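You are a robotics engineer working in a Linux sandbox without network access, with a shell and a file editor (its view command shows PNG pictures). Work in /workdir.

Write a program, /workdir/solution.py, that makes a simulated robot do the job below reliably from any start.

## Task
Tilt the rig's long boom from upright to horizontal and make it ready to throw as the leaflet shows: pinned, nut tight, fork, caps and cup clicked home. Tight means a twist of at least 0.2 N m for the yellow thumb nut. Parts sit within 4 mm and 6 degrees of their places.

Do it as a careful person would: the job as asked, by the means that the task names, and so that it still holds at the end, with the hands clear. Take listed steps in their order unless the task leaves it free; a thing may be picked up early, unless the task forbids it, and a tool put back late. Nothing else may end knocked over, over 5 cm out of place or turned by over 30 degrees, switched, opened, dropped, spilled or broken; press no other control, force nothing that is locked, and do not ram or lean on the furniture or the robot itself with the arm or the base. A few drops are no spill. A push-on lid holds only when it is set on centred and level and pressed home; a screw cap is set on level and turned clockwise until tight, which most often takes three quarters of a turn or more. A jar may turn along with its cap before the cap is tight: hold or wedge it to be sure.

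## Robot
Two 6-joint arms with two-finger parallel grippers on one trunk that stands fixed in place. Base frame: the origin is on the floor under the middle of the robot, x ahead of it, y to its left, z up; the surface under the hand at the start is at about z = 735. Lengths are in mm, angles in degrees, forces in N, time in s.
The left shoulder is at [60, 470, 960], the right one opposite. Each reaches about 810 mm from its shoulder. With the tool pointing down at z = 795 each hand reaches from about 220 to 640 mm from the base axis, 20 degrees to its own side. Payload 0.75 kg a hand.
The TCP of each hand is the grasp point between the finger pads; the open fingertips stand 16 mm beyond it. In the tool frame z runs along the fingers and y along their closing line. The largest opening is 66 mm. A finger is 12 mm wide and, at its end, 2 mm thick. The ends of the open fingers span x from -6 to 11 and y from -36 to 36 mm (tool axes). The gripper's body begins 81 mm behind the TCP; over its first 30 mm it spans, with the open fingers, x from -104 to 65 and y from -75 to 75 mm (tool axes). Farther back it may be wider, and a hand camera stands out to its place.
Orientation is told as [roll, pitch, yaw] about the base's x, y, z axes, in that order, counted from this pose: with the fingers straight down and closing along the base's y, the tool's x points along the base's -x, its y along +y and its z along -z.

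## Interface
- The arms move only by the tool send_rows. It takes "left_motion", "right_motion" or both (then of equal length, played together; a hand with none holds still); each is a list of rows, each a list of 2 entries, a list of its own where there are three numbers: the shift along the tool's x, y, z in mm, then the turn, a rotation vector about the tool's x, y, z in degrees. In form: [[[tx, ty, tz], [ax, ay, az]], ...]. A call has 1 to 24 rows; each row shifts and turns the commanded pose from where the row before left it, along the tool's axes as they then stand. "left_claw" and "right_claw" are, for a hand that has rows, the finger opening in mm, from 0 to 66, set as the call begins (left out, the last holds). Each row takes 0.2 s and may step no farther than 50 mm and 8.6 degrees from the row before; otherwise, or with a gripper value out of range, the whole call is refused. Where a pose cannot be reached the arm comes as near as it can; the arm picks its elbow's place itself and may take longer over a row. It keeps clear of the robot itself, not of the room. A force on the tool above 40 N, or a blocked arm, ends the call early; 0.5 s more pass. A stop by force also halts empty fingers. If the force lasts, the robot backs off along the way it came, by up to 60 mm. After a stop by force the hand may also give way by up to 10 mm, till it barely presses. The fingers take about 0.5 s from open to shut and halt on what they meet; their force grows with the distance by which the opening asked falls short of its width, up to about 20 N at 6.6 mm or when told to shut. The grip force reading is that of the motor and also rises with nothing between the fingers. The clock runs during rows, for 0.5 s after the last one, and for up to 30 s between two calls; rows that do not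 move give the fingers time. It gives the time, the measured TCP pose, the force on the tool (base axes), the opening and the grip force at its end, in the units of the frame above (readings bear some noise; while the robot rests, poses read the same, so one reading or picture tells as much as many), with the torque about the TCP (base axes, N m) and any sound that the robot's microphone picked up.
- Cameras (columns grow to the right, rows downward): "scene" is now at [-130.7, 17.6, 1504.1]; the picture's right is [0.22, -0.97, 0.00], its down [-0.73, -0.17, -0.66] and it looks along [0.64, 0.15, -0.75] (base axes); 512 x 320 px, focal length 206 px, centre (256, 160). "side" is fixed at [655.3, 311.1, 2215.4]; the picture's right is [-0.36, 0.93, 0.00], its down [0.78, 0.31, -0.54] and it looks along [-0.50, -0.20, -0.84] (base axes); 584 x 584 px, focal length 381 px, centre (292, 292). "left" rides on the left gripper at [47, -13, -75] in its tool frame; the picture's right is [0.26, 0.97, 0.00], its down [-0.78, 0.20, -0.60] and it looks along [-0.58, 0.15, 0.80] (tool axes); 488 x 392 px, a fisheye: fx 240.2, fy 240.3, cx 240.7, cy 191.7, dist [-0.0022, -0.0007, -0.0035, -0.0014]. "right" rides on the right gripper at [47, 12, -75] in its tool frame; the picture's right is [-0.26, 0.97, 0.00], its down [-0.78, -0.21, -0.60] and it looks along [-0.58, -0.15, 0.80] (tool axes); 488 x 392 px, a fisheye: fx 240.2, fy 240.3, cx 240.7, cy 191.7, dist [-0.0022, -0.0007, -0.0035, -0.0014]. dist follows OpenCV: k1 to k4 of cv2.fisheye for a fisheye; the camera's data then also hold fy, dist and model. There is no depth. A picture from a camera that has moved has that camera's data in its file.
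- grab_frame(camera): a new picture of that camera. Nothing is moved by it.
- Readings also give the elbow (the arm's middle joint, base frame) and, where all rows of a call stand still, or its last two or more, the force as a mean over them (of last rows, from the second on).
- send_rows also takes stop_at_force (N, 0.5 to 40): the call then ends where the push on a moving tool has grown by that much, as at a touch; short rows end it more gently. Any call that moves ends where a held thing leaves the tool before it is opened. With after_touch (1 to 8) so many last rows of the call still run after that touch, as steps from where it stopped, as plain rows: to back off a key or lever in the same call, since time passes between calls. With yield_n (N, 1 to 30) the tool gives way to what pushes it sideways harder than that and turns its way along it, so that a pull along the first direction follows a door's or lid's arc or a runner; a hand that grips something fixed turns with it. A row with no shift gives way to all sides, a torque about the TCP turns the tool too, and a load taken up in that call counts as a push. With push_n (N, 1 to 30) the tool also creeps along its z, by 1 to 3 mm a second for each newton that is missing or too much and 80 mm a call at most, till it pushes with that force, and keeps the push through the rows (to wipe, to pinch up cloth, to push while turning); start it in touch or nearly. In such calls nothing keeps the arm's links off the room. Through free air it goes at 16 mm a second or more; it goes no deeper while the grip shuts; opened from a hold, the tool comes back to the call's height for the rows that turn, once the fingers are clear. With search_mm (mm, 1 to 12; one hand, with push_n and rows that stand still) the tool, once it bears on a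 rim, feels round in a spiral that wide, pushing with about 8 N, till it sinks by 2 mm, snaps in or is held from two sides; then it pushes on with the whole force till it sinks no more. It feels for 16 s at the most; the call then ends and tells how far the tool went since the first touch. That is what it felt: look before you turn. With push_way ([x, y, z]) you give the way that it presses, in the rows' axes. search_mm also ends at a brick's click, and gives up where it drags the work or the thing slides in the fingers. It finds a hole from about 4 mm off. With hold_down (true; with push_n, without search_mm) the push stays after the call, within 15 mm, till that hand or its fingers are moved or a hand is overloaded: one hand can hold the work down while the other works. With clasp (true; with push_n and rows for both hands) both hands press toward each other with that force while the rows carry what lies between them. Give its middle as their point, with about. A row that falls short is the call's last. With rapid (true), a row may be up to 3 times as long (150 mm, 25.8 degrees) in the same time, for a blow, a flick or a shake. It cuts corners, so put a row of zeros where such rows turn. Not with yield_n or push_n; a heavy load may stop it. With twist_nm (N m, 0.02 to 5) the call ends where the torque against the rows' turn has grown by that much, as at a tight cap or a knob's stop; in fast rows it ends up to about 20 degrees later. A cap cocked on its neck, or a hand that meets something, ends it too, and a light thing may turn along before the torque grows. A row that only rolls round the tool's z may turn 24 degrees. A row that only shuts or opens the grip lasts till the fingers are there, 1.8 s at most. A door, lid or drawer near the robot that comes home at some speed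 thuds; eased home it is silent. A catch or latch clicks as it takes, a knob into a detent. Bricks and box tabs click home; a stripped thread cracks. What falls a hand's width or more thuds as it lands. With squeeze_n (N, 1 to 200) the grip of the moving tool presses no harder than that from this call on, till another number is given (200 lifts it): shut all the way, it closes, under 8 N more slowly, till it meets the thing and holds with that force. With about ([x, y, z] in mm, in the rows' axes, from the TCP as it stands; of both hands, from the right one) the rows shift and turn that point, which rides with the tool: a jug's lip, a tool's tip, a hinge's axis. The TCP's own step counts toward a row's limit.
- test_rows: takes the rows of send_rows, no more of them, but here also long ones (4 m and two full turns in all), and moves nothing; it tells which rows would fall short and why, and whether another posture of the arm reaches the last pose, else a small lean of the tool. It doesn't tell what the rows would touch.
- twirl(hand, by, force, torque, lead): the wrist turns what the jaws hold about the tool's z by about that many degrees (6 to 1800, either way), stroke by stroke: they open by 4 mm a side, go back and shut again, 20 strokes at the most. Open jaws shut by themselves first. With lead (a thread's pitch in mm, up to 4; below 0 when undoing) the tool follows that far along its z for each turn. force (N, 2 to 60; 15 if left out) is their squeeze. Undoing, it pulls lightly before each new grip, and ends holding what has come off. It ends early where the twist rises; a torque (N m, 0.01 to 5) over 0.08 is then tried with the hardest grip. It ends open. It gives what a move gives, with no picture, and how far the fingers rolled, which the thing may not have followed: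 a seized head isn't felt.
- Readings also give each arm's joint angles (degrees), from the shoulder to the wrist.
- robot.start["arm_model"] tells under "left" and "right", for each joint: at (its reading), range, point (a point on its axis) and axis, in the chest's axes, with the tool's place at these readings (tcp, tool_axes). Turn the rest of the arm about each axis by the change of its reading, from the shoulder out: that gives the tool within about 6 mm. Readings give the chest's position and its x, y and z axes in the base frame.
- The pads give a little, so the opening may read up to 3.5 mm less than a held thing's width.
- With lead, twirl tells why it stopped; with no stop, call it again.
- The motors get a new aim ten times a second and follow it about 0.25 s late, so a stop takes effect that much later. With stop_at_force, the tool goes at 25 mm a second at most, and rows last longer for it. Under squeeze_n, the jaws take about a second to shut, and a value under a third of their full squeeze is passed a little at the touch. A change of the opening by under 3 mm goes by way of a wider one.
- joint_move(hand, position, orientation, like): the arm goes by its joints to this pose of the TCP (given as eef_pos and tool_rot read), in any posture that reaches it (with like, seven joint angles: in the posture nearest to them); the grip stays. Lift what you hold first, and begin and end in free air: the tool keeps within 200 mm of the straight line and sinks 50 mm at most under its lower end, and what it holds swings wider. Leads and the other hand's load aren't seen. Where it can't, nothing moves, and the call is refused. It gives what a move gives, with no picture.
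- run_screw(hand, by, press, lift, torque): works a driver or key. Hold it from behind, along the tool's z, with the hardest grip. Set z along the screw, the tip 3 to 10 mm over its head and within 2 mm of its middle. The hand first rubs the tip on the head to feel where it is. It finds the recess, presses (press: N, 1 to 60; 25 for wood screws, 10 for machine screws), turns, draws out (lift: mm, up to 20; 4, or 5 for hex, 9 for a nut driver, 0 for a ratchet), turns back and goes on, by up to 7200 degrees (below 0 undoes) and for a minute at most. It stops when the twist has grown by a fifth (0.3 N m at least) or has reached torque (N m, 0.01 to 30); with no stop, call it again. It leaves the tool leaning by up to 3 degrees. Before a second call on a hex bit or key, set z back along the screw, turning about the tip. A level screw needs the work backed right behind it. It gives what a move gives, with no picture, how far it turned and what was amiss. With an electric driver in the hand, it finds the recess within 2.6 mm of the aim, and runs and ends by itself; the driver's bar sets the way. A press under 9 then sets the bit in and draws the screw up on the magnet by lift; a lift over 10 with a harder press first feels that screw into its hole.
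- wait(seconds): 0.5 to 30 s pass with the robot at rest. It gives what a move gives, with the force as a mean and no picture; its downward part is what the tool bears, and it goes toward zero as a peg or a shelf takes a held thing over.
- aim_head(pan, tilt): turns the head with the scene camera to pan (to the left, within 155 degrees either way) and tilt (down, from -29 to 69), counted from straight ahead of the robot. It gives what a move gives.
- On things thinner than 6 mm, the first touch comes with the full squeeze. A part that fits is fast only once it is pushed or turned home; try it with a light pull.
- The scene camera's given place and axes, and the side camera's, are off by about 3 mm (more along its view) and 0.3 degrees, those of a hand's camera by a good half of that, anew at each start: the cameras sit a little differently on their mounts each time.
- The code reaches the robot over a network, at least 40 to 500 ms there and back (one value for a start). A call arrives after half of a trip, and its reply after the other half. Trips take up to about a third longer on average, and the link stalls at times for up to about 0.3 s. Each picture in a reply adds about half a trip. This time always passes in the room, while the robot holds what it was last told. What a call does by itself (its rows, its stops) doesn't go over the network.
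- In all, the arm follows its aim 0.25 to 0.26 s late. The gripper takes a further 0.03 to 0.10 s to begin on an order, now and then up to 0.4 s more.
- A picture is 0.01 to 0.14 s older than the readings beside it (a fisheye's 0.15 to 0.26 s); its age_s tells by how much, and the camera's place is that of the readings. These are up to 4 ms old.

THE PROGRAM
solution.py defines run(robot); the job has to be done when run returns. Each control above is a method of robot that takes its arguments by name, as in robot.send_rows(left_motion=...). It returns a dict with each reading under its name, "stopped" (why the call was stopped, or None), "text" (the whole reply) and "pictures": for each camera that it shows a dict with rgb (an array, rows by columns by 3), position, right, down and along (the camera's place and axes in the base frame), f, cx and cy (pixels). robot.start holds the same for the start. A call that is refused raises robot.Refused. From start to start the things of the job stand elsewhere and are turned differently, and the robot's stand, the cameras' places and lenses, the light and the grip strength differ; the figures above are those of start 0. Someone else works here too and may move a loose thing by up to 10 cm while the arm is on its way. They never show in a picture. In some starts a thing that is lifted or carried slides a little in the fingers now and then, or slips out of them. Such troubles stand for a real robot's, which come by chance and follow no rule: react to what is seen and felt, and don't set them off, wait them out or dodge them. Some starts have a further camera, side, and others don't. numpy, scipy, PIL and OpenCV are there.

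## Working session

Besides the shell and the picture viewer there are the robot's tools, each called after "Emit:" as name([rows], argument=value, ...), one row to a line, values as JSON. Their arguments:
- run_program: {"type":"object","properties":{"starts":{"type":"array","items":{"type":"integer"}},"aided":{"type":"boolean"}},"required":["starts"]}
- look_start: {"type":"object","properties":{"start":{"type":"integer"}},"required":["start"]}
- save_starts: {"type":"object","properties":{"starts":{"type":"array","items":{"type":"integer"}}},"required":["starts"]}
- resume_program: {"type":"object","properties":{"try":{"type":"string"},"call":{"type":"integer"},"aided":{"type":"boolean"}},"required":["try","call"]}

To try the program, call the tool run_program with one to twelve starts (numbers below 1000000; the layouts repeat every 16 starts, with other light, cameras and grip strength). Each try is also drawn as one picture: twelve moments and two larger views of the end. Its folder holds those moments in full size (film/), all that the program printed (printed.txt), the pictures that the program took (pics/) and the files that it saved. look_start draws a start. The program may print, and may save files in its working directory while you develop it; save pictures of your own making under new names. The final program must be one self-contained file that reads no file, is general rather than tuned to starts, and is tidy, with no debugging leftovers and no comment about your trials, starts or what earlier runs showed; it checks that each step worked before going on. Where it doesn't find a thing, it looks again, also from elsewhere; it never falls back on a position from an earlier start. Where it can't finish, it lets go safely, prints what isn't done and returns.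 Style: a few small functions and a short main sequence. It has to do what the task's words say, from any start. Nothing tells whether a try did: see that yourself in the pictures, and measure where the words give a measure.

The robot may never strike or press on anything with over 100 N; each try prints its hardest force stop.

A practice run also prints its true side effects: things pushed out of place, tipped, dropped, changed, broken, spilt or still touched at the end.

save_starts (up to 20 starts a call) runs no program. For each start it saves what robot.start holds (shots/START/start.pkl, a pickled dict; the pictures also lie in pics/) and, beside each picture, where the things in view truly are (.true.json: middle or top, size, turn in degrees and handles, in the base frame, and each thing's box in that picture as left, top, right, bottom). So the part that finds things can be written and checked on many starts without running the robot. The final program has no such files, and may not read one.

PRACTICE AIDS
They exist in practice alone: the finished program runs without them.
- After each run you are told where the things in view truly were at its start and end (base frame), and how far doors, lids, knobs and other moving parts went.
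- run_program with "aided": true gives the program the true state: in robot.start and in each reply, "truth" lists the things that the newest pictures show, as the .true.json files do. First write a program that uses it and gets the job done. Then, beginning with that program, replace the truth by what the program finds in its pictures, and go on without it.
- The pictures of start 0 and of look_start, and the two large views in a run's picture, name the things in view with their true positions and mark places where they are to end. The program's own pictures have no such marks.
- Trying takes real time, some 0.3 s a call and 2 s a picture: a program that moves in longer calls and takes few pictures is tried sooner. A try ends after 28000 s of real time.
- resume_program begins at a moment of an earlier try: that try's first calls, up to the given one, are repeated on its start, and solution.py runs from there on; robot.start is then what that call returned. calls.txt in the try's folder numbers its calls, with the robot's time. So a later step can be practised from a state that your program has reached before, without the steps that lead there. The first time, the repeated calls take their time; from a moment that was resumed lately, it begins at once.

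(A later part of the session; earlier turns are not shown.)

```bash
cd /workdir/w; cat src/h_work.py
```

```text
from g_plan import *


# ---------------------------------------------------------------- handling a part

SLIDES = np.array(list(itertools.product(np.arange(-18, 19, 1.5), [0], np.arange(-18, 19, 1.5), [0], range(-24, 25, 4), [0])))


def nearest(poses, T):
    """That of the poses which is turned least from T."""
    return poses[np.einsum("nij,ij->n", poses[:, :3, :3], T[:3, :3]).argmax()]


def around(world, T, reach=90):
    """The loose parts near a pose."""
    return [part for part in world.loose() if part.pose is not None and np.linalg.norm(part.middle() - T[:3, 3]) < part.shape.size + reach]


def reach_for(world, arm, part, hold, tool, spare=20):
    """Bring the open fingers round a part, looking on the way."""
    opening = min(part.holds[1][hold] + spare, 66)
    go(world, arm, arm.angles(tool @ shift(z=-50)), opening)
    for back in (22, 8):
        if part not in look(world, arm, around(world, tool), part) and not part.fixed:
            part.lose()
            raise Trouble(f"the {part.name} is not where it was")
        before, tool = tool, nearest(part.pose @ part.twins @ part.holds[0][hold], tool)
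        if np.linalg.norm(untwist(inv(before) @ tool) / [8, 8, 8, 15, 15, 15]) > 1:
            raise Trouble(f"the {part.name} has moved")
        path = arm.line(tool @ shift(z=-back))
        if world.room(arm, arm.angles(tool), opening, [part], table=False) < -0.5:
            raise Trouble(f"there is no room round the {part.name}")
        arm.move(path)
    arm.glide(tool, PADS[:3, 3], tool[:3, 2], [(0, 1.2, 3)])


def grip(arm, part, width):
    """Shut the fingers on a part."""
    arm.send([arm.command] * 5, claw=0)
    if not width - 5 < arm.opening < width + 3:
        let_go(arm, width + 12 - arm.opening)
        part.tumbled = True
        raise Trouble(f"the {part.name} is not between the fingers")


def let_go(arm, spare=12, back=45):
    """Open the fingers and draw them back."""
    arm.load = 0.0
    arm.relax()
    if arm.held:
        arm.held.pose, arm.held = arm.tool() @ arm.in_hand, None
    arm.send([arm.command] * 4, claw=np.clip(arm.opening + spare, 0, 66))
    arm.withdraw(-back * arm.tool()[:3, 2])


def square(part, in_hand, hold):
    """The part's pose in the hand once the pads have centred it and lie flat on it."""
    twin = nearest(np.linalg.inv(part.twins @ part.holds[0][hold]), in_hand)
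    x = untwist(inv(PADS) @ in_hand @ inv(twin) @ PADS)
    return PADS @ twist(x * [1, 0, 1, 0, 1, 0]) @ inv(PADS) @ twin


def slides(view, shape, T, pads):
    """Slides along the pads, best first, that lay a shape at pose T on the picture's edges. Both poses are in the camera's frame."""
    trace = Trace(view, shape, T, reach=0)
    if trace.weight.sum() < 1:
        return []
    points, way = few([trace], [inv(pads) @ T], 120)
    slid = points @ np.swapaxes(spin(1, SLIDES[:, 4]), 1, 2) + SLIDES[:, None, :3]
    scores = agreement(view, edge_maps(view, 2), slid @ pads[:3, :3].T + pads[:3, 3], way) * (1 - np.linalg.norm(SLIDES, axis=1) / 80)
    return SLIDES[peaks(scores, SLIDES / [5, 1, 5, 1, 12, 1], 7)]


def feel(arm):
    """Find in the last picture how the held part sits between the fingers, where it may have slid."""
    view, back, shape = copy.copy(arm.view), inv(arm.lens()), arm.held.shape
    view.fingers = view.fingers[:1]
    view.__dict__.pop("free", None)
    slid = lambda x, start: PADS @ twist(x) @ inv(PADS) @ start

    def fitted(start, spreads, reaches):
        T = slid(fit([(view, shape, lambda x: back @ slid(x, start), lambda x: [])], spreads, reaches=reaches)[0], start)
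        covered = view.outline(shape, view.pose @ back @ T) & view.free
        return judge(view, shape, view.pose @ back @ T, [])[2], np.sum(view.tint(shape.colour)[covered] - 0.5), T

    firm = fitted(arm.gripped, (1.2, 0.5, 1.2, 1.5, 2, 1.5), (8, 5, 3, 2))
    starts = [arm.in_hand] + [slid(x, arm.gripped) for x in slides(view, shape, back @ arm.gripped, back @ PADS)]
    others = [fitted(start, (4, 0.5, 4, 1.5, 8, 1.5), (10, 6, 3, 2)) for start in starts]
    likelier = [one for one in others if one[0] > 1.25 * firm[0] + 3 and one[1] > firm[1]]
    arm.in_hand = max(likelier, key=lambda one: one[0] + one[1] / 30, default=firm)[2]
    arm.aimed()
    return firm, others


def refit(world, arm, part, T, spreads):
    """The pose near T that a part on the rig has in the last picture, how well that bears it out, and the edges it explains."""
    view, back = arm.view, inv(arm.view.pose)
    blockers = world.blockers(view.pose, carry(T, part.shape.middle), part.shape.size, [part])
    x = fit([(view, part.shape, lambda x: back @ T @ twist(x), lambda x: blockers)], spreads, reaches=(8, 5, 3, 2))[0]
    return (T @ twist(x), *judge(view, part.shape, T @ twist(x), blockers))


def pick(world, arm, part, hold, tool):
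    reach_for(world, arm, part, hold, tool)
    grip(arm, part, part.holds[1][hold])
    arm.in_hand = arm.gripped = square(part, inv(arm.tool()) @ part.pose, hold)
    arm.held, arm.hold, arm.load, arm.stops = part, hold, part.mass, 0
    arm.move(arm.line(moved(arm.tool(), Z * 30)))


def aim(arm, T, tool):
    """The pose of the tool, near this one, that gives the held part the pose T."""
    return nearest(T @ arm.held.twins @ inv(arm.in_hand), tool)


def set_down(world, arm, T, tool):
    """Lay the held part on the table at this pose."""
    part = arm.held
    go(world, arm, arm.angles(moved(aim(arm, T, tool), Z * 30)))
    look(world, arm, around(world, T))
    feel(arm)
    tool = aim(arm, T, tool)
    arm.move(arm.line(moved(tool, Z * 22)))
    arm.move(arm.line(moved(tool, Z * 8)))
    arm.glide(tool, PADS[:3, 3], -Z, [(-2, 3, 3)])
    let_go(arm)
    part.pose, part.tumbled = T, T[2, 2] < 0.9
    if part not in look(world, arm, [part], part):
        part.lose(tumbled=True)


def put_aside(world, arm):
    """Set the held part down on a handy spot."""
    part, plans = arm.held, []
    for T in itertools.islice(bare_spots(world, part, [arm]), 300):
        site = Site(world, arm, part, T, spare=12)
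        cost = common_hold(part, [site], extra=np.where(np.arange(len(site.costs)) == arm.hold, 0, np.inf))[1]
        if cost < np.inf:
            plans.append((cost, site))
        if len(plans) == 8:
            break
    if not plans:
        raise Trouble(f"there is no place for the {part.name}")
    site = min(plans, key=lambda plan: plan[0])[1]
    set_down(world, arm, site.pose, site.tool(arm.hold))


def pass_on(world, part, plan):
    _, hold, start, goal = plan
    pick(world, start.arm, part, hold, start.tool(hold))
    set_down(world, start.arm, goal.pose, goal.tool(hold))


def find(world, part):
    survey(world, [part], part.last)
    if part.pose is not None:
        survey(world, [part], merit=0.45, looks=2)
    if part.pose is None:
        raise Trouble(f"the {part.name} is not to be seen")


def fetch(world, part):
    """Take a part in a hold that serves at its seat, by way of the table where need be. Returns the arm and the tool's pose there."""
    for moves in range(4):
        find(world, part)
        seats = seat_sites(world, part)
        cost, hold, start, goal = direct(part, part.pose, seats)
        plan = relay(world, part, seats) if cost > 2.5 + moves else (np.inf,)
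        if hold is not None and cost < plan[0] + 1:
            pick(world, start.arm, part, hold, start.tool(hold))
            return start.arm, goal.tool(hold)
        if plan[0] < np.inf:
            pass_on(world, part, plan)
        else:
            make_room(world, part)
    raise Trouble(f"there is no way to hold the {part.name}")


def make_room(world, part):
    """Move away the loose part that is most in this one's way. Where only the rig is, make do with a crooked hold."""
    def cost_without(others):
        without = copy.copy(world)
        without.things = [thing for thing in world.things if thing not in others]
        return min(common_hold(part, [Site(without, arm, part, part.pose)])[1] for arm in world.arms)

    def rank(other):
        return min(cost_without([other]), 20) + (np.linalg.norm(other.middle() - part.middle()) - other.shape.size) / 30

    others = [other for other in around(world, part.pose, 200) if other is not part]
    for other in sorted(others, key=rank) if cost_without(others) < np.inf else ():
        plan = relay(world, other, seat_sites(world.foreseen(other), other), [part])
        if plan[0] < np.inf:
            return pass_on(world, other, plan)
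    if part.holds[2].max() >= ASKEW:
        raise Trouble(f"the {part.name} is out of reach")
    part.allow_askew()


# ---------------------------------------------------------------- fitting a part to the rig

def sight_boom(world, arm):
    """Find in the last picture whether the boom is tilted as far as believed, and if not, how far."""
    back = inv(arm.view.pose)

    def explained(tilt):
        local = back @ world.boom_at(tilt)
        trace = Trace(arm.view, world.boom.shape, local, [(thing.shape, back @ thing.pose, 0) for thing in (world.rig, world.parts[0])], 2)
        return (trace.share(local) - 0.3) * trace.weight.sum()

    tilt = max(np.arange(0, 60, 0.5), key=explained)
    if abs(tilt - world.tilt) > 1.5 and explained(tilt) > max(explained(world.tilt), 0) + 8:
        world.set_boom(tilt)


def sight_extension(world, arm):
    """Find in the last picture how the extension lies within its play on the boom."""
    extension = world.parts[2]
    seat = world.seat(extension)[0]
    seen = refit(world, arm, extension, seat, (0.7, 0.7, 1.5, 2, 1, 1.5))[0]
    level = seat @ turn(Z * untwist(inv(seat) @ seen)[5])
    extension.pose = moved(level, (carry(seen, PEG + 8 * Z) - carry(level, PEG + 8 * Z)) * [1, 1, 0])


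def line_up(world, arm, tool):
    """Hold the part just before its seat, true to the way in and with the joints set going that way. Returns the tool's pose at home."""
    part = arm.held
    for tried in range(4):
        look(world, arm)
        feel(arm)
        if part.name == "cup":
            sight_extension(world, arm)
        if part.name == "pin":
            sight_boom(world, arm)
            if world.tilt > 1.5:
                raise Trouble("the boom is not down")
        seat, way, length = world.seat(part)
        tool = aim(arm, seat, tool)
        if min(world.room(arm, arm.angles(moved(tool, -way * back)), arm.opening, [part], table=False) for back in (0, length + 22)) < -0.5:
            raise Trouble(f"the {part.name} has slid too far in the fingers")
        miss = arm.miss(tool, carry(arm.in_hand, part.nose))
        if tried and np.linalg.norm(untwist(inv(arm.tool()) @ tool)[3:]) < 1.3 + 0.3 * tried and np.linalg.norm(np.cross(miss, way)) < 2 + tried:
            break
        arm.move(arm.line(moved(tool, -way * (length + 22))))
        arm.move(arm.line(moved(tool, -way * (length + 10))))
    return tool


def lead_in(world, arm, tool):
    """Slide the lined-up part into its seat till it is home, or all but its click. Returns whether it got there."""
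    part, snaps, (_, way, length) = arm.held, arm.snaps, world.seat(arm.held)
    nose = carry(arm.in_hand, part.nose)
    if part.name == "ball":
        arm.glide(tool, nose, way, [(2.5, 1, 2)], 4)
        return arm.miss(tool, nose) @ way < 8
    if part.name == "cup":
        arm.glide(tool, nose, way, [(length + 1.5, 0.45, 3), (length - 1.5, 0.6, 1.5)], 6)
        if arm.snaps > snaps or (arm.miss(tool, nose) @ way < length + 1 and arm.press(way)):
            return True
        arm.relax()
        return arm.miss(tool, nose) @ way < length / 2
    if arm.glide(tool, nose, way, [(length + 1.5, 0.45, 3), (length - 3.5, 0.6, 1.5)]):
        miss, short = arm.miss(tool, nose), 2 if part.name in CLICKING else 0.8
        if arm.snaps > snaps or arm.glide(moved(tool, way * (miss @ way) - miss), nose, way, [(short, 3, 4)], 10 if part.name == "extension" else 7):
            return True
    if part.name in ("fork", "disc") and not arm.seek(way):
        return arm.snaps > snaps
    return arm.miss(tool, nose) @ way < (2.8 if part.name in ("fork", "pin", "extension", "disc") else 1.5)


def insert(world, arm, tool):
    """Bring the held part home in its seat. Where it meets the rim, draw back, look again and aim a little aside."""
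    part, snaps, pops, (_, way, length) = arm.held, arm.snaps, arm.pops, world.seat(arm.held)
    for tried in range(9):
        aside = between(Z, way)[:3, :3] @ spin(2, 137.5 * tried) @ X * 0.55 * np.sqrt(tried)
        tool = line_up(world, arm, tool)
        with contextlib.suppress(Trouble):
            if lead_in(world, arm, moved(tool, aside)):
                if part.name in ("fork", "cap") and arm.snaps == snaps:
                    arm.press(way)
                return
        if arm.snaps > snaps or arm.lost_hold():
            return
        arm.withdraw(-way * (length + 16 - arm.miss(tool, carry(arm.in_hand, part.nose)) @ way))
        arm.anchor()
        if arm.pops > pops or (part.name == "pin" and world.tilt > 0.9):
            break
    raise Trouble(f"the {part.name} does not go in")


def check(world, arm, part, least):
    """Look whether a part sits at its seat."""
    look(world, arm)
    _, quality, shown, _ = refit(world, arm, part, part.pose, (0.7, 0.7, 1, 2, 1, 1))
    if quality < least and shown > 0.3:
        part.lose(tumbled=True)
        raise Trouble(f"the {part.name} is not on the rig")


def grip_on_rig(world, arm, part, width):
    try:
        grip(arm, part, width)
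    except Trouble:
        if part in world.parts:
            check(world, arm, part, 0.4)
        raise


@contextlib.contextmanager
def holding(world, part, arms, lift=0.0):
    """For a while, one of these arms has something on the rig between its fingers, which have room to go down by lift."""
    sites = [Site(world, arm, part, part.pose, -lift * Z, 16) for arm in arms]
    hold, _, site = min(((*common_hold(part, [site], 20, leanings(part)), site) for site in sites), key=lambda plan: plan[1])
    if hold is None:
        raise Trouble(f"the {part.name} on the rig is out of reach")
    reach_for(world, site.arm, part, hold, site.tool(hold), 16)
    grip_on_rig(world, site.arm, part, part.holds[1][hold])
    try:
        yield site.arm
    finally:
        let_go(site.arm, 16)


@contextlib.contextmanager
def staying(arm):
    """For a while, this arm stays where it is, and the other keeps clear of it."""
    arm.body.pose = arm.tool()
    try:
        yield
    finally:
        arm.body.pose = None


@contextlib.contextmanager
def clamped(world, arm):
    """For a while, the other arm clamps the inner cap to the boom: a push at the extension's far end would prise it off."""
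    helper, clamp = world.arms[arm.sign < 0], joint()
    clamp.pose = world.boom.pose @ shift(0, -148, 12)
    arm.body.pose = arm.tool()
    try:
        with holding(world, clamp, [helper]):
            arm.body.pose = None
            helper.relax()
            with staying(helper):
                yield
    finally:
        with staying(arm):
            park(world, helper)


def steadied(world, arm, part):
    return clamped(world, arm) if part.name == "cup" else contextlib.nullcontext()


# ---------------------------------------------------------------- the leaflet's steps

def mount(world, part):
    """Fetch a part and fit it. Its click, or else a look, tells that it is home."""
    arm, tool = fetch(world, part)
    snaps, (seat, way, length) = arm.snaps, world.seat(part)
    go(world, arm, arm.angles(moved(aim(arm, seat, tool), -way * (length + 20))))
    with steadied(world, arm, part):
        insert(world, arm, tool)
        lost = arm.lost_hold()
        arm.held, part.pose, part.fixed = None, world.seat(part)[0], True
        let_go(arm)
    if part.name in ("cap", "cup") or part is world.parts[8]:
        world.set_boom(PLAY[part.name == "disc"])
    if arm.snaps == snaps:
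        check(world, arm, part, 0.6 if lost else 0.2)
    elif part.name == "cap":
        look(world, arm)
        sight_extension(world, arm)


def pinch(world, cap):
    """Squeeze a cap onto its peg from above and below, so that nothing bends; the boom's play takes up the rest."""
    spot = joint()
    spot.pose = world.boom_at(np.mean(PLAY)) @ inv(world.boom.pose) @ cap.pose @ shift(z=-4)
    with holding(world, spot, world.arms) as arm:
        arm.call("wait", seconds=1)


def press_cup(world, cup):
    arm = seat_sites(world, cup)[0].arm
    park(world, arm)
    with clamped(world, arm), holding(world, cup, [arm], 5):
        arm.press(-Z)


def press_fork(world, fork):
    with holding(world, fork, world.arms, 3) as arm:
        arm.press(-Z)


def click_home(world):
    """Press the parts on the rig that should click, in turn, till no click is missing or each has had its turns."""
    fork, _, _, *caps, cup = world.parts[:6]
    for part in [*caps, cup, *caps, fork] * 2:
        if part.fixed and world.unsnapped() > 0:
            {"cap": pinch, "cup": press_cup, "fork": press_fork}[part.name](world, part)
    world.silent += max(world.unsnapped(), 0)


def lower_boom(world):
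    boom, plans = world.boom, []
    for arm in world.arms:
        sites = [Site(world, arm, boom, world.boom_at(tilt), 0 * Z) for tilt in np.linspace(world.tilt, 0, 4)]
        plans.append((*common_hold(boom, sites, 30), arm))
    hold, _, arm = min(plans, key=lambda plan: plan[1])
    if hold is None:
        raise Trouble("the boom is out of reach")
    reach_for(world, arm, boom, hold, boom.pose @ boom.holds[0][hold])
    grip(arm, boom, boom.holds[1][hold])
    held, tilts = inv(boom.pose) @ arm.tool(), np.linspace(world.tilt, 0, 21)
    with contextlib.suppress(Trouble):
        for stretch in np.split(tilts[1:], 4):
            arm.follow([arm.angles(world.boom_at(tilt) @ held) for tilt in stretch], 10)
        arm.glide(moved(world.boom_at(0) @ held, -3 * Z), PADS[:3, 3], -Z, [(0, 3, 2)])
    world.set_boom(min(tilts, key=lambda tilt: np.linalg.norm(arm.miss(world.boom_at(tilt) @ held, PADS[:3, 3]))))
    let_go(arm, 18)
    sight_boom(world, inspect(world, carry(world.rig.pose, world.rig.shape.points[::12] * [1, 1, 0] + 100 * Z), world.arms))


def astride(arm, nut):
    """The tool's pose for turning the nut: on its axis, clear of the discs, with the wrist wound right back."""
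    T = nut.pose @ shift(z=22.5) @ turn(X * 180)
    return arm.tool(np.r_[arm.angles(T)[:5], -150]) @ shift(x=-2)


def tighten(world):
    """Turn the nut down its thread, stroke by stroke, till in a fresh grip it resists with more than the twist asked for."""
    nut = world.parts[9]
    seat, way, _ = world.seat(nut)
    nut.pose = moved(seat, way * THREAD)
    arm = min(world.arms, key=lambda arm: strain(arm.angles(astride(arm, nut))))
    for _ in range(12):
        go(world, arm, arm.angles(moved(astride(arm, nut), -way * 27)), 42)
        look(world, arm)
        tool = astride(arm, nut)
        for back in (16, 7):
            arm.move(arm.line(moved(tool, -way * back)))
        arm.glide(tool, PADS[:3, 3], way, [(0, 1.2, 3)])
        grip_on_rig(world, arm, nut, 25)
        with contextlib.suppress(Trouble):
            arm.relax(3 * way)
            world.tight = arm.wring() > 0.26
            if not world.tight:
                arm.send(np.linspace(arm.command, np.r_[arm.command[:5], 150], 38), twist_nm=0.35)
                arm.glide(moved(arm.tool(), way * (arm.miss(tool, PADS[:3, 3]) @ way)), PADS[:3, 3], way, [(1.5, 3, 2)], 4)
        arm.adrift = True
        let_go(arm, 16, 25)
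        if world.tight:
            return
    raise Trouble("the nut does not get tight")


def bring_forward(world, part):
    """Move a part to the front if the lowered boom would put it out of reach."""
    find(world, part)
    later = world.foreseen(part)
    seats = seat_sites(later, part)
    cost = direct(part, part.pose, seats)[0]
    if cost > 3:
        now, cost = relay(world, part, seats), min(cost - 1, relay(later, part, seats)[0])
        if now[0] + 1 < cost:
            pass_on(world, part, now)
        elif cost == np.inf:
            make_room(world, part)
            raise Trouble(f"the {part.name} was hemmed in")


def unfinished(world):
    """What is still to do, in the leaflet's order: a name, the step and its arguments."""
    steps = [(not part.fixed, f"fit the {part.name}", mount, part) for part in world.parts]
    steps.insert(1, (world.tilt > 0.9 and not world.parts[1].fixed, "lower the boom", lower_boom))
    steps.insert(-1, (not world.tight, "tighten the nut", tighten))
    steps.insert(0, (world.unsnapped() > 0, "click every part home", click_home))
    return [tuple(step) for undone, *step in steps if undone]


def empty_hands(world):
    """Set down what a hand holds, or let go of it where it has slipped away or is stuck."""
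    for arm in world.arms:
        if arm.held and (arm.lost_hold() or arm.stops > 2):
            part = arm.held
            let_go(arm)
            part.lose(tumbled=True)
        elif arm.held:
            put_aside(world, arm)


def attempt(world, step, *things):
    """Try a step, beginning with empty hands. Returns whether it went without a mishap."""
    try:
        empty_hands(world)
        step(world, *things)
    except (Trouble, ValueError, cv2.error) as trouble:
        print(f"Mishap: {trouble}.")
        return False
    return True


def stand_back(world):
    for arm in world.arms:
        park(world, arm)


def run(robot):
    try:
        world = begin(robot)
    except Trouble as trouble:
        print(f"Nothing is done: {trouble}.")
        return
    for part in world.parts[1:]:
        any(attempt(world, bring_forward, part) for _ in range(7))
    tries = collections.Counter()
    while (steps := unfinished(world)) and tries[steps[0]] < 6:
        tries[steps[0]] += 1
        attempt(world, *steps[0][1:])
    any(attempt(world, stand_back) for _ in range(3))
    left = [name for name, *_ in steps] + ["hear every part click home"] * (world.silent > 0)
    print("Not done: " + ", ".join(left) + "." if left else "The boom is ready to throw.")
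```

```bash
cd /workdir/w; cat src/f_see.py src/e_world.py
```

```text
from e_world import *


# ---------------------------------------------------------------- finding things in pictures

def table_grid(step):
    x, y = np.mgrid[170:800:step, -750:750:step]
    return np.dstack([x, y, np.full(x.shape, TABLE)])


def find_fixtures(world, view):
    """Find the table's top, the rig, the leaflet and the wooden holder in a picture from the head."""
    grid = table_grid(5)
    wood = sample(view.odd(), view.pixels(grid)) < 0.5
    _, patches, sizes, _ = cv2.connectedComponentsWithStats(cv2.erode(wood.astype(np.uint8), np.ones((3, 3), np.uint8)))
    if len(sizes) < 2 or sizes[1:, 4].max() < 4000:
        return False
    world.zone = ConvexHull(grid[patches == 1 + sizes[1:, 4].argmax()][:, :2]).equations
    spots = table_grid(10).reshape(-1, 3)
    spots = spots[world.in_zone(spots, 40) & (np.abs(spots[:, 1]) < 450) & (spots[:, 0] < 700)]
    share, rig = sweep(view, [(world.rig.shape, SAME), (world.boom.shape, shift(z=100) @ turn(X * -world.tilt))], spots, range(-90, 91, 6))
    if share < 0.6:
        return False
    world.rig.pose, heading = rig, untwist(rig)[5]
    world.set_boom(world.tilt)
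    spots = table_grid(7).reshape(-1, 3)
    spots, local = spots[world.in_zone(spots)], carry(inv(rig), spots[world.in_zone(spots)])
    plain = copy.copy(view)
    plain.smooth = np.dstack([view.odd() * 150 + 50] * 3)
    for thing, picture, where, least in ((world.leaflet, plain, (local[:, 0] > 40) & (np.abs(local[:, 1]) < 400), 0.5),
                                         (world.holder, view, (local[:, 0] < 100) & (np.abs(local[:, 1] + 400) < 170), 0.45)):
        share, T = sweep(picture, [(thing.shape, SAME)], spots[where], heading + np.arange(-40, 41, 4))
        thing.pose = T if share > least else None
    return True


def cover(view, image, body, places):
    """The mean of the image over a body's points, for each place: a point and a turn about the upright."""
    points = body @ np.swapaxes(spin(2, places[:, 3]), 1, 2) + places[:, None, :3]
    return sample(image, view.pixels(points)).mean(axis=1)


def guesses(world, view, part, seed):
    """Poses in which the part covers the seed, and as much of its colour as it can."""
    rng, found, pixel = np.random.default_rng(0), [], view.pixels(seed)
    image = cv2.GaussianBlur(np.where(view.free, view.tint(part.shape.colour), np.float32(0.5)), (0, 0), 0.8)
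    grounds = {world.ground(seed + d) for d in (0, 20 * X, -20 * X, -50 * X, 20 * Y, -20 * Y)}
    for rest, ground in itertools.product(part.rests, grounds):
        body, spins = carry(rest, part.shape.inner), part.round and abs(rest[2, 2]) > 0.9
        yaws = np.zeros(1) if spins else np.arange(0, 360, min(20, 500 / part.shape.size))
        places = view.on_level(pixel, ground + body[:, 2:]) - body @ np.swapaxes(spin(2, yaws), 1, 2)
        places = np.c_[places.reshape(-1, 3), np.repeat(yaws, len(body))]
        for k in peaks(cover(view, image, body, places), places / [40, 40, 1, 60], 1 if spins else 3):
            place = places[k]
            for spread in (4, 2, 1):
                tried = place + rng.normal(size=(60, 4)) * spread * [1, 1, 0, 0 if spins else 50 / part.shape.size]
                scores = cover(view, image, body, tried)
                place = tried[np.argsort(-scores)[:5]].mean(axis=0)
            T = pose(place[:3]) @ turn(Z * place[3]) @ rest
            if world.ground(carry(T, part.shape.middle)) == ground:
                found.append((scores.max(), T))
    best = max([score for score, _ in found], default=0)
    return [T for score, T in found if score > max(0.75 * best, 0.42)]


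def sharpness(view, point):
    """Pixels to the millimetre."""
    return view.focal[0] / np.linalg.norm(point - view.pose[:3, 3])


def judge(view, shape, T, blockers):
    """How well the picture bears out a shape at this pose in colour and edges, how much of it shows, and the edges it explains."""
    local, scale, tint = inv(view.pose) @ T, sharpness(view, carry(T, shape.middle)), view.tint(shape.colour)
    trace, inner = Trace(view, shape, local, blockers, 2), carry(local, shape.inner)
    rim, inner = trace.weight * (trace.kind == 1), inner[view.open_to(inner, blockers)]
    if rim.sum() < 1 or len(inner) < 5:
        return 0.0, 0.0, 0.0
    spill = rim @ sample(tint, [trace.pixels + trace.normal * np.clip(4 * scale, 2, 7)])[0] / rim.sum()
    colour = sample(tint, [view.project(inner)]).mean() - 0.8 * spill
    colour, share = np.clip(colour / 0.8, 0, 1), trace.share(local)
    return colour * share / 0.75, trace.shown, colour * (share - 0.3) * trace.weight.sum()


def refine(world, view, part, T):
    """The judgement of the pose near this one that best fits the picture's edges, and that pose."""
    middle, back = carry(T, part.shape.middle), inv(view.pose)
    blockers = world.blockers(view.pose, middle, part.shape.size, [part])
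    reach = round(np.clip(4 * sharpness(view, middle), 2, 8))
    x = fit([(view, part.shape, lambda x: back @ on_table(T, x), lambda x: blockers)], (4, 4, 8), reaches=(reach, 2))[0]
    return (*judge(view, part.shape, on_table(T, x), blockers), on_table(T, x))


def best_merit(view, point):
    return np.interp(sharpness(view, point), (0, 0.3, 1.2), (0, 0.1, 1))


def sighting(world, view, part, starts, least=0.4):
    """The merit of the best fit from these poses, which is 0 if the picture bears out none, and its pose."""
    fits = [refine(world, view, part, T) for T in starts]
    fits = [(explained * part.odds(T) if explained > 0 else quality - 1, quality, shown, T) for quality, shown, explained, T in fits
            if quality > least and shown > 0.35
            and world.gap(part.shape, moved(T, 2 * Z), [other for other in world.loose() if other is part or other.merit < CLEAR], 0) > -4]
    _, quality, shown, T = max(fits, key=lambda one: one[0], default=(0, 0, 0, SAME))
    return min(quality, 1) ** 2 * shown * best_merit(view, T[:3, 3]), T


def seeds(world, view, part):
    """Places on the table where a patch of a part's colour and breadth stands out, the clearest first."""
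    grid, blur = table_grid(2) + 7 * Z, 0.17 * min(np.sort(part.shape.high - part.shape.low)[1], 40)
    top = sample(np.pad(view.tint(part.shape.colour) * view.free, 1), view.pixels(grid) + 1)
    patch = cv2.GaussianBlur(top, (0, 0), blur / 1.4) - 0.8 * cv2.GaussianBlur(top, (0, 0), blur * 2.5)
    tops = (patch > 0.15) & (patch == cv2.dilate(patch, np.ones((7, 7), np.uint8)))
    found, back = grid[tops][np.argsort(-patch[tops])], inv(view.pose)
    found = found[world.in_zone(found, -10) & (np.linalg.norm(found - world.rig.pose[:3, 3], axis=1) < world.range)]
    return found[view.open_to(carry(back, found + 3 * unit(view.pose[:3, 3] - found)),
                              [(thing.shape, back @ thing.pose, 1) for thing in world.sure([part])])]


def track(world, view, part, afresh):
    """Whether a part shows where it was. Its pose is bettered, or forgotten if it is plainly gone."""
    middle = part.middle()
    shown = Trace(view, part.shape, inv(view.pose) @ part.pose, world.blockers(view.pose, middle, part.shape.size, [part]), 0).shown
    if shown < 0.35 or (best_merit(view, middle) * shown < 0.6 * part.merit and not afresh):
        return False
    least = 0.25 if part.merit > 0.3 else 0.4
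    merit, T = sighting(world, view, part, [part.pose])
    if afresh or merit == 0 or part.merit < 0.5 * best_merit(view, middle) * shown:
        merit, T = sighting(world, view, part, [part.pose] + guesses(world, view, part, middle), least)
    if merit > 0.7 * part.merit or (merit > CLEAR and (afresh or np.linalg.norm(T[:3, 3] - part.pose[:3, 3]) > 6)):
        part.pose, part.merit = T, merit
    elif merit > 0 and afresh:
        part.pose = T
    elif merit == 0 and shown > 0.65 and sharpness(view, middle) > 0.6:
        part.lose()
    return merit > 0


def notice(world, view, parts, afresh=None):
    """Bring the places of these loose parts up to date, and look for those that are missing. Returns those that show."""
    shown = [part for part in parts if part.pose is not None and track(world, view, part, part is afresh)]
    for part in sorted(parts, key=lambda part: (part.shape.colour in (BLACK, WHITE, GREY), -part.shape.size, part.merit)):
        if part in shown or part.merit >= CLEAR:
            continue
        tried = []
        for seed in seeds(world, view, part):
            if len(tried) < 4 and all(np.linalg.norm(seed - other) > 0.6 * part.shape.size for other in tried):
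                tried.append(seed)
                merit, T = sighting(world, view, part, guesses(world, view, part, seed))
                if merit > part.merit and not world.taken(part, T):
                    part.pose, part.merit = T, merit
                    shown.append(part)
                if part.merit > 0.5 * best_merit(view, seed):
                    break
    return shown


def locate(world, arm):
    """Correct the arm's errors, and the boom's tilt, by what its camera shows of the rig."""
    view, guess = arm.view, arm.view.pose
    places = {world.rig: lambda x: world.rig.pose, world.boom: lambda x: world.boom_at(world.tilt + x[6])}

    def terms(camera):
        def term(thing):
            near = world.sure([thing, world.leaflet, world.stand])
            return view, thing.shape, lambda x: inv(camera(x)) @ places[thing](x), lambda x: [
                (other.shape, inv(camera(x)) @ other.pose, 1.0) for other in near]
        return [term(thing) for thing in places]

    def search(spread):
        far = np.linalg.norm(world.rig.middle() - guess[:3, 3])
        limit = 2 * np.sqrt(np.trace(spread[3:, 3:]) + np.trace(spread[:3, :3]) / (far * RAD) ** 2)
        local = [inv(guess) @ thing.pose for thing in places]
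        traces = [Trace(view, thing.shape, T, reach=0) for thing, T in zip(places, local)]
        if sum(trace.weight.sum() for trace in traces) < 40:
            return []
        turns = swings(view, traces, local, min(limit, 8), 4 if limit > 4 else 1) if limit > 2 else []
        return [(np.r_[0, 0, 0, swing, 0], (8, 5, 3, 2)) for swing in turns] + [(np.zeros(7), (6, 3, 2))]

    amount, (change,) = arm.learn(lambda error: arm.tool(error=error) @ arm.lens(error), terms, search, [0.3])
    world.set_boom(world.tilt + change)
    arm.sightings += amount > 150
    arm.aimed()
    return amount


def look(world, arm, parts=(), afresh=None):
    """Take a picture with the hand's camera and learn from it. Returns those of the loose parts that show."""
    view = arm.photo()
    locate(world, arm)
    return notice(world, view, parts, afresh)


def outlook(world, arm, a, points):
    """How sharply the camera would show each point from this posture."""
    view = copy.copy(arm.view)
    view.pose = arm.tool(a) @ arm.lens()
    back, rays = inv(view.pose), view.pose[:3, 3] - points
    far = np.linalg.norm(rays, axis=1)
    seen = view.open_to(carry(back, points + 6 * unit(rays)), [(thing.shape, back @ thing.pose, 0) for thing in world.known() if thing.fixed])
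    return seen * view.focal[0] / far * np.clip(rays[:, 2] / far / 0.6, 0.2, 1)


def vantage(world, arm, points, weights, distance):
    """A posture, well clear of everything, from which the camera shows the most of these points, and its worth."""
    rng, n = world.rng, 500
    targets = points[rng.choice(len(points), n, p=weights / weights.sum())]
    heading = np.arctan2(*(targets - arm.shoulder)[:, 1::-1].T) / RAD + rng.normal(size=n) * 35
    R = spin(2, heading) @ spin(1, -rng.uniform(-15, 45, n)) @ DOWN @ spin(2, rng.normal(size=n) * 35)
    sight = unit(np.c_[rng.uniform(-0.45, 0.45, n), rng.uniform(-0.65, -0.1, n), np.ones(n)]) * distance * rng.uniform(0.8, 1.6, (n, 1))
    T = np.tile(np.eye(4), (n, 1, 1))
    T[:, :3, :3], T[:, :3, 3] = R, targets - np.einsum("nij,nj->ni", R, carry(arm.lens(), sight))
    postures = arm.angles(T)
    postures = postures[(strain(postures) < 2) & (T[:, 2, 3] > world.ceiling() + 50)][:130]
    marks = carry(world.rig.pose, world.rig.shape.points[::25])
    worths = []
    for a in postures:
        sharp = np.minimum(outlook(world, arm, a, np.vstack([points, marks])) * distance / arm.view.focal[0], 1)
        worth = sharp[:len(points)] ** 2 @ weights / weights.sum() * (0.6 + 0.4 * min(2 * sharp[len(points):].mean(), 1))
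        worths.append(worth * np.exp(-0.1 * strain(a) - np.linalg.norm(a - arm.a) / 700))
    for k in np.argsort(worths)[::-1]:
        if world.room(arm, postures[k], 66, enough=40) >= 35:
            return postures[k], worths[k]
    return None, 0.0


def go(world, arm, goal, claw=None):
    """Take the arm through free air to a posture, after the other arm has made way."""
    for other in world.arms:
        if other is not arm and other.body.pose is None:
            park(world, other)
    travel(world, arm, goal, claw)


def travel(world, arm, goal, claw=None):
    path = route(world, arm, goal, max(arm.opening, claw or 0))
    arm.move(path, 25 if arm.held else 36, claw=claw)
    arm.anchor()


def park(world, arm):
    if np.abs(arm.a - arm.home).max() > 6:
        travel(world, arm, arm.home)


def inspect(world, points, arms):
    """Look at these points from the best place that one of these arms reaches. Returns that arm."""
    goal, worth, arm = max([(*vantage(world, arm, points, np.ones(len(points)), 230), arm) for arm in arms], key=lambda one: one[1])
    if worth > 0:
        go(world, arm, goal, 66)
    look(world, arm, world.loose())
    return arm


def survey(world, parts, near=None, merit=CLEAR, looks=12):
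    """Look round the table, first near this place, till these parts have shown clearly."""
    if all(part.merit >= merit for part in parts):
        return
    points = table_grid(30).reshape(-1, 3) + 12 * Z
    points = points[world.in_zone(points, 5) & (np.linalg.norm(points - world.rig.pose[:3, 3], axis=1) < world.range)]
    points = points[[world.gap(SPECK, pose(point), world.loose(), 0) >= 0 for point in points]]
    unseen = np.exp(-np.linalg.norm(points - (world.rig.middle() if near is None else near), axis=1) / (400 if near is None else 100))
    for _ in range(looks):
        missing = [part for part in parts if part.merit < merit]
        if not missing:
            return
        hints = np.array([part.middle() for part in missing if part.pose is not None]).reshape(-1, 3)
        weights = np.r_[unseen / unseen.sum() * (len(missing) - len(hints) + 0.1), np.ones(len(hints))]
        choices = [(*vantage(world, arm, np.vstack([points, hints]), weights, 230), arm) for arm in world.arms if not arm.held]
        goal, worth, arm = max(choices, key=lambda one: one[1] * (1 if np.abs(one[2].a - one[2].home).max() < 6 else 1.3))
        if worth > 0:
            go(world, arm, goal, 66)
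            look(world, arm, world.loose())
            unseen *= 1 - 0.9 * np.minimum(outlook(world, arm, arm.a, points) / 0.8, 1) ** 2


def begin(robot):
    """Clear the head's view, find the rig and the parts, and let each arm learn its errors."""
    world = World([Arm(robot, side) for side in ("left", "right")])
    for arm in world.arms:
        arm.learn_mount()
        arm.anchor()
        T = arm.tool()
        arm.follow([arm.angles(pose((240, T[1, 3] - 60 * arm.sign, max(T[2, 3], 1010)), T[:3, :3])), arm.home])
    for pan, tilt in ((0, 52), (12, 46), (-12, 58)):
        robot.aim_head(pan=pan, tilt=tilt)
        view = View(robot.grab_frame(camera="scene")["pictures"]["scene"])
        if find_fixtures(world, view):
            break
    else:
        raise Trouble("the rig is not to be seen")
    notice(world, view, world.parts)
    for arm, _ in itertools.product(world.arms, range(5)):
        if arm.sightings < 2:
            inspect(world, carry(world.rig.pose, world.rig.shape.points[::12]), [arm])
    survey(world, world.parts)
    return world
from d_arm import *


# ---------------------------------------------------------------- what stands on the table

CLEAR = 0.15  # the merit of a clear sighting
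CLICKING = ("fork", "cap", "cup")
PLAY = (-0.15, 1.05)  # the tilts between which the pinned boom can swing
PEG = (0, -135.5, 10.1)  # the foot of the cup's peg on the extension
THREAD = 6.5  # how far the nut screws down


class World:
    """The rig, its surroundings and the parts, as far as they have been found."""

    def __init__(self, arms):
        self.rig, self.boom = Thing("rig", rig_shape()), boom()
        self.holder, self.leaflet = Thing("holder", holder_shape()), Thing("leaflet", leaflet_shape())
        self.stand = Thing("stand", Shape().box((120, 185), (-700, 700), (760, 835), drawn=False))
        self.stand.pose = SAME
        self.parts = kit()
        self.things = self.parts + [self.boom, self.rig, self.holder, self.leaflet, self.stand] + [arm.body for arm in arms]
        self.arms, self.rng = arms, np.random.default_rng(0)
        self.tilt, self.zone, self.range, self.tight, self.silent = 55.0, None, 590.0, False, 0

    def set_boom(self, tilt):
        tilt = np.clip(tilt, *PLAY) if self.parts[1].fixed else tilt
        for part in self.parts[2:]:
            if part.fixed:
                part.pose = self.boom_at(tilt) @ inv(self.boom.pose) @ part.pose
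        self.tilt, self.boom.pose = tilt, self.boom_at(tilt)

    def boom_at(self, tilt):
        return self.rig.pose @ shift(z=100) @ turn(X * -tilt)

    def seat(self, part):
        """A part's pose on the rig, the way it goes in, and how far it goes from first touch to home."""
        fork, _, extension, _, _, cup = self.parts[:6]
        k = sum(other.fixed for other in self.parts if other.name == part.name and other is not part)
        host, place, length = {
            "fork": (self.rig, (0, -100, 11), 11), "pin": (fork, (-26.4, 0, 100.4), 40), "extension": (self.boom, (0, -148, 5.9), 18.4),
            "cap": (self.boom, (0, -148 - 36 * k, 16), 8.3), "cup": (extension, PEG, 7.9), "ball": (cup, (0, 0, 40.6), 10),
            "disc": (self.boom, (0, 65, 9 + 11.9 * k), 48.2 - 11.9 * k), "nut": (self.boom, (0, 65, 44.7 + THREAD), 12.5 - THREAD)}[part.name]
        return host.pose @ pose(place), host.pose[:3, :3] @ (X if part.name == "pin" else -Z), length

    def foreseen(self, part):
        """The world as it will be when this part's turn comes."""
        later, earlier = copy.copy(self), self.parts[:self.parts.index(part)]
        later.things = [copy.copy(thing) if thing is self.boom or thing in earlier else thing for thing in self.things]
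        *later.parts, later.boom = later.things[:len(self.parts) + 1]
        later.set_boom(0)
        for other in later.parts[:len(earlier)]:
            if not other.fixed:
                other.pose, other.fixed = later.seat(other)[0], True
        return later

    def known(self, but=()):
        held = [arm.held for arm in self.arms]
        return [thing for thing in self.things if thing.pose is not None and thing not in but and thing not in held]

    def sure(self, but=()):
        return [thing for thing in self.known(but) if thing.fixed or thing.merit > 0.02]

    def taken(self, part, T):
        """Whether another part of its kind is at this pose already."""
        return any(other.name == part.name and np.linalg.norm(other.middle() - carry(T, part.shape.middle)) < part.shape.size
                   for other in self.known([part]))

    def loose(self):
        return [part for part in self.parts if not part.fixed and all(part is not arm.held for arm in self.arms)]

    def unsnapped(self):
        """How many of the parts on the rig that click home have not been heard to, or have been heard to pop out."""
        heard = sum(arm.snaps - arm.pops for arm in self.arms)
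        return sum(part.fixed and part.name in CLICKING for part in self.parts) - heard - self.silent

    def ceiling(self):
        """How high the table counts: as high as the fork while that has not been seen clearly."""
        return TABLE + max([0] + [100 for part in self.loose() if part.name == "fork" and part.merit < CLEAR])

    def blockers(self, camera, point, size, but=()):
        """The things that may hide what lies within size of a point, with their poses in the camera's frame."""
        eye, back = camera[:3, 3], inv(camera)
        sight = np.linspace(eye, point, 30)
        spare = size + np.linalg.norm(point - eye) / 58
        return [(thing.shape, back @ thing.pose, -0.3) for thing in self.sure(but)
                if thing.shape.gap(carry(inv(thing.pose), sight)).min() < spare]

    def gap(self, shape, T, but=(), enough=25.0, table=True):
        """How far a shape at pose T is from the table and the things on it."""
        least, middle = min(enough, (shape.points @ T[2, :3]).min() + T[2, 3] - TABLE if table else enough), carry(T, shape.middle)
        for thing in self.known(but):
            if np.linalg.norm(thing.middle() - middle) < shape.size + thing.shape.size + least:
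                least = min(least, apart(shape, thing.shape, inv(T) @ thing.pose, max(least, 0)))
        return least

    def room(self, arm, a, opening, but=(), enough=25.0, table=True):
        """How far the arm at this posture, with what it holds, is from everything else."""
        T, joints, hand = arm.tool(a), chain(arm.shoulder, a)[1], hand_shape(arm.sign, round(opening))
        least = self.gap(hand, T, but, enough, False)
        if table:
            least = min(least, (hand.points @ T[2, :3]).min() + T[2, 3] - self.ceiling())
        if arm.held and arm.held not in but:
            least = self.gap(arm.held.shape, T @ arm.in_hand, but, least, table)
        fore = np.linspace(joints[2], joints[3], 10)
        tall = [thing.shape.gap(carry(inv(thing.pose), fore)).min() - 38 for thing in self.known(but) if thing.shape.size > 100]
        return min([least] + tall)

    def ground(self, point):
        """The height of what bears a thing at this place."""
        on = [thing.shape.gap(carry(inv(thing.pose), [[*point[:2], TABLE + 4]]))[0] < 0
              for thing in (self.rig, self.holder) if thing.pose is not None]
        return TABLE + 8 * any(on)

    def in_zone(self, points, margin=0.0):
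        """Which points lie over the working part of the table."""
        return (points[..., :2] @ self.zone[:, :2].T + self.zone[:, 2]).max(axis=-1) < -margin


def clear(world, arm, path, opening, margin, grace):
    """Whether the arm keeps this margin along a path; for some stations near its ends, what the ends leave."""
    ends = [min(margin, world.room(arm, a, opening) - 2) for a in (path[0], path[-1])]
    stations = []
    for a, b in zip(path, path[1:]):
        stations += list(np.linspace(a, b, int(np.abs(b - a) @ [9, 9, 7, 3, 4, 2] / 16) + 2)[1:])
    for k in np.random.default_rng(0).permutation(len(stations)):
        need = min(margin, ends[0] + 2 * max(k - grace, 0), ends[1] + 2 * max(len(stations) - 1 - k - grace, 0))
        if world.room(arm, stations[k], opening, enough=need + 1) < need:
            return False
    return True


def route(world, arm, goal, opening):
    """Postures that lead to the goal through free air."""
    rng, start = np.random.default_rng(1), arm.a
    raised = [[a] + [arm.angles(moved(T, d)) for d in (Z * 50, Z * 110, Z * 180, (-70, 0, 50), (-110, 0, 130), -50 * T[:3, 2])]
              for a, T in ((start, arm.tool()), (goal, arm.tool(goal)))]
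    paths = [[start, a, b, goal] for a in raised[0] for b in raised[1]]
    for _ in range(150):
        a, b = (ends[rng.integers(7)] for ends in raised)
        paths.append([start, a, a + (b - a) * rng.random(6) + rng.normal(size=6) * [12, 14, 14, 15, 15, 15] - [0, 15, 0, 0, 0, 0], b, goal])
    paths = [np.array(path) for path in paths if np.all(np.isfinite(strain(np.array([a for a in path if a is not start]))))]
    paths.sort(key=lambda path: np.sum(np.linalg.norm(np.diff(path, axis=0) * [2, 2, 2, 1, 1, 0.7], axis=1)))
    for (margin, grace), path in itertools.product(((24, 0), (24, 7), (12, 7), (5, 12)), paths):
        path = path[np.r_[True, np.abs(np.diff(path, axis=0)).max(axis=1) > 0]]
        if len(path) > 1 and clear(world, arm, path, opening, margin, grace):
            return path[1:]
    raise Trouble(f"no free way for the {arm.side} arm")
```

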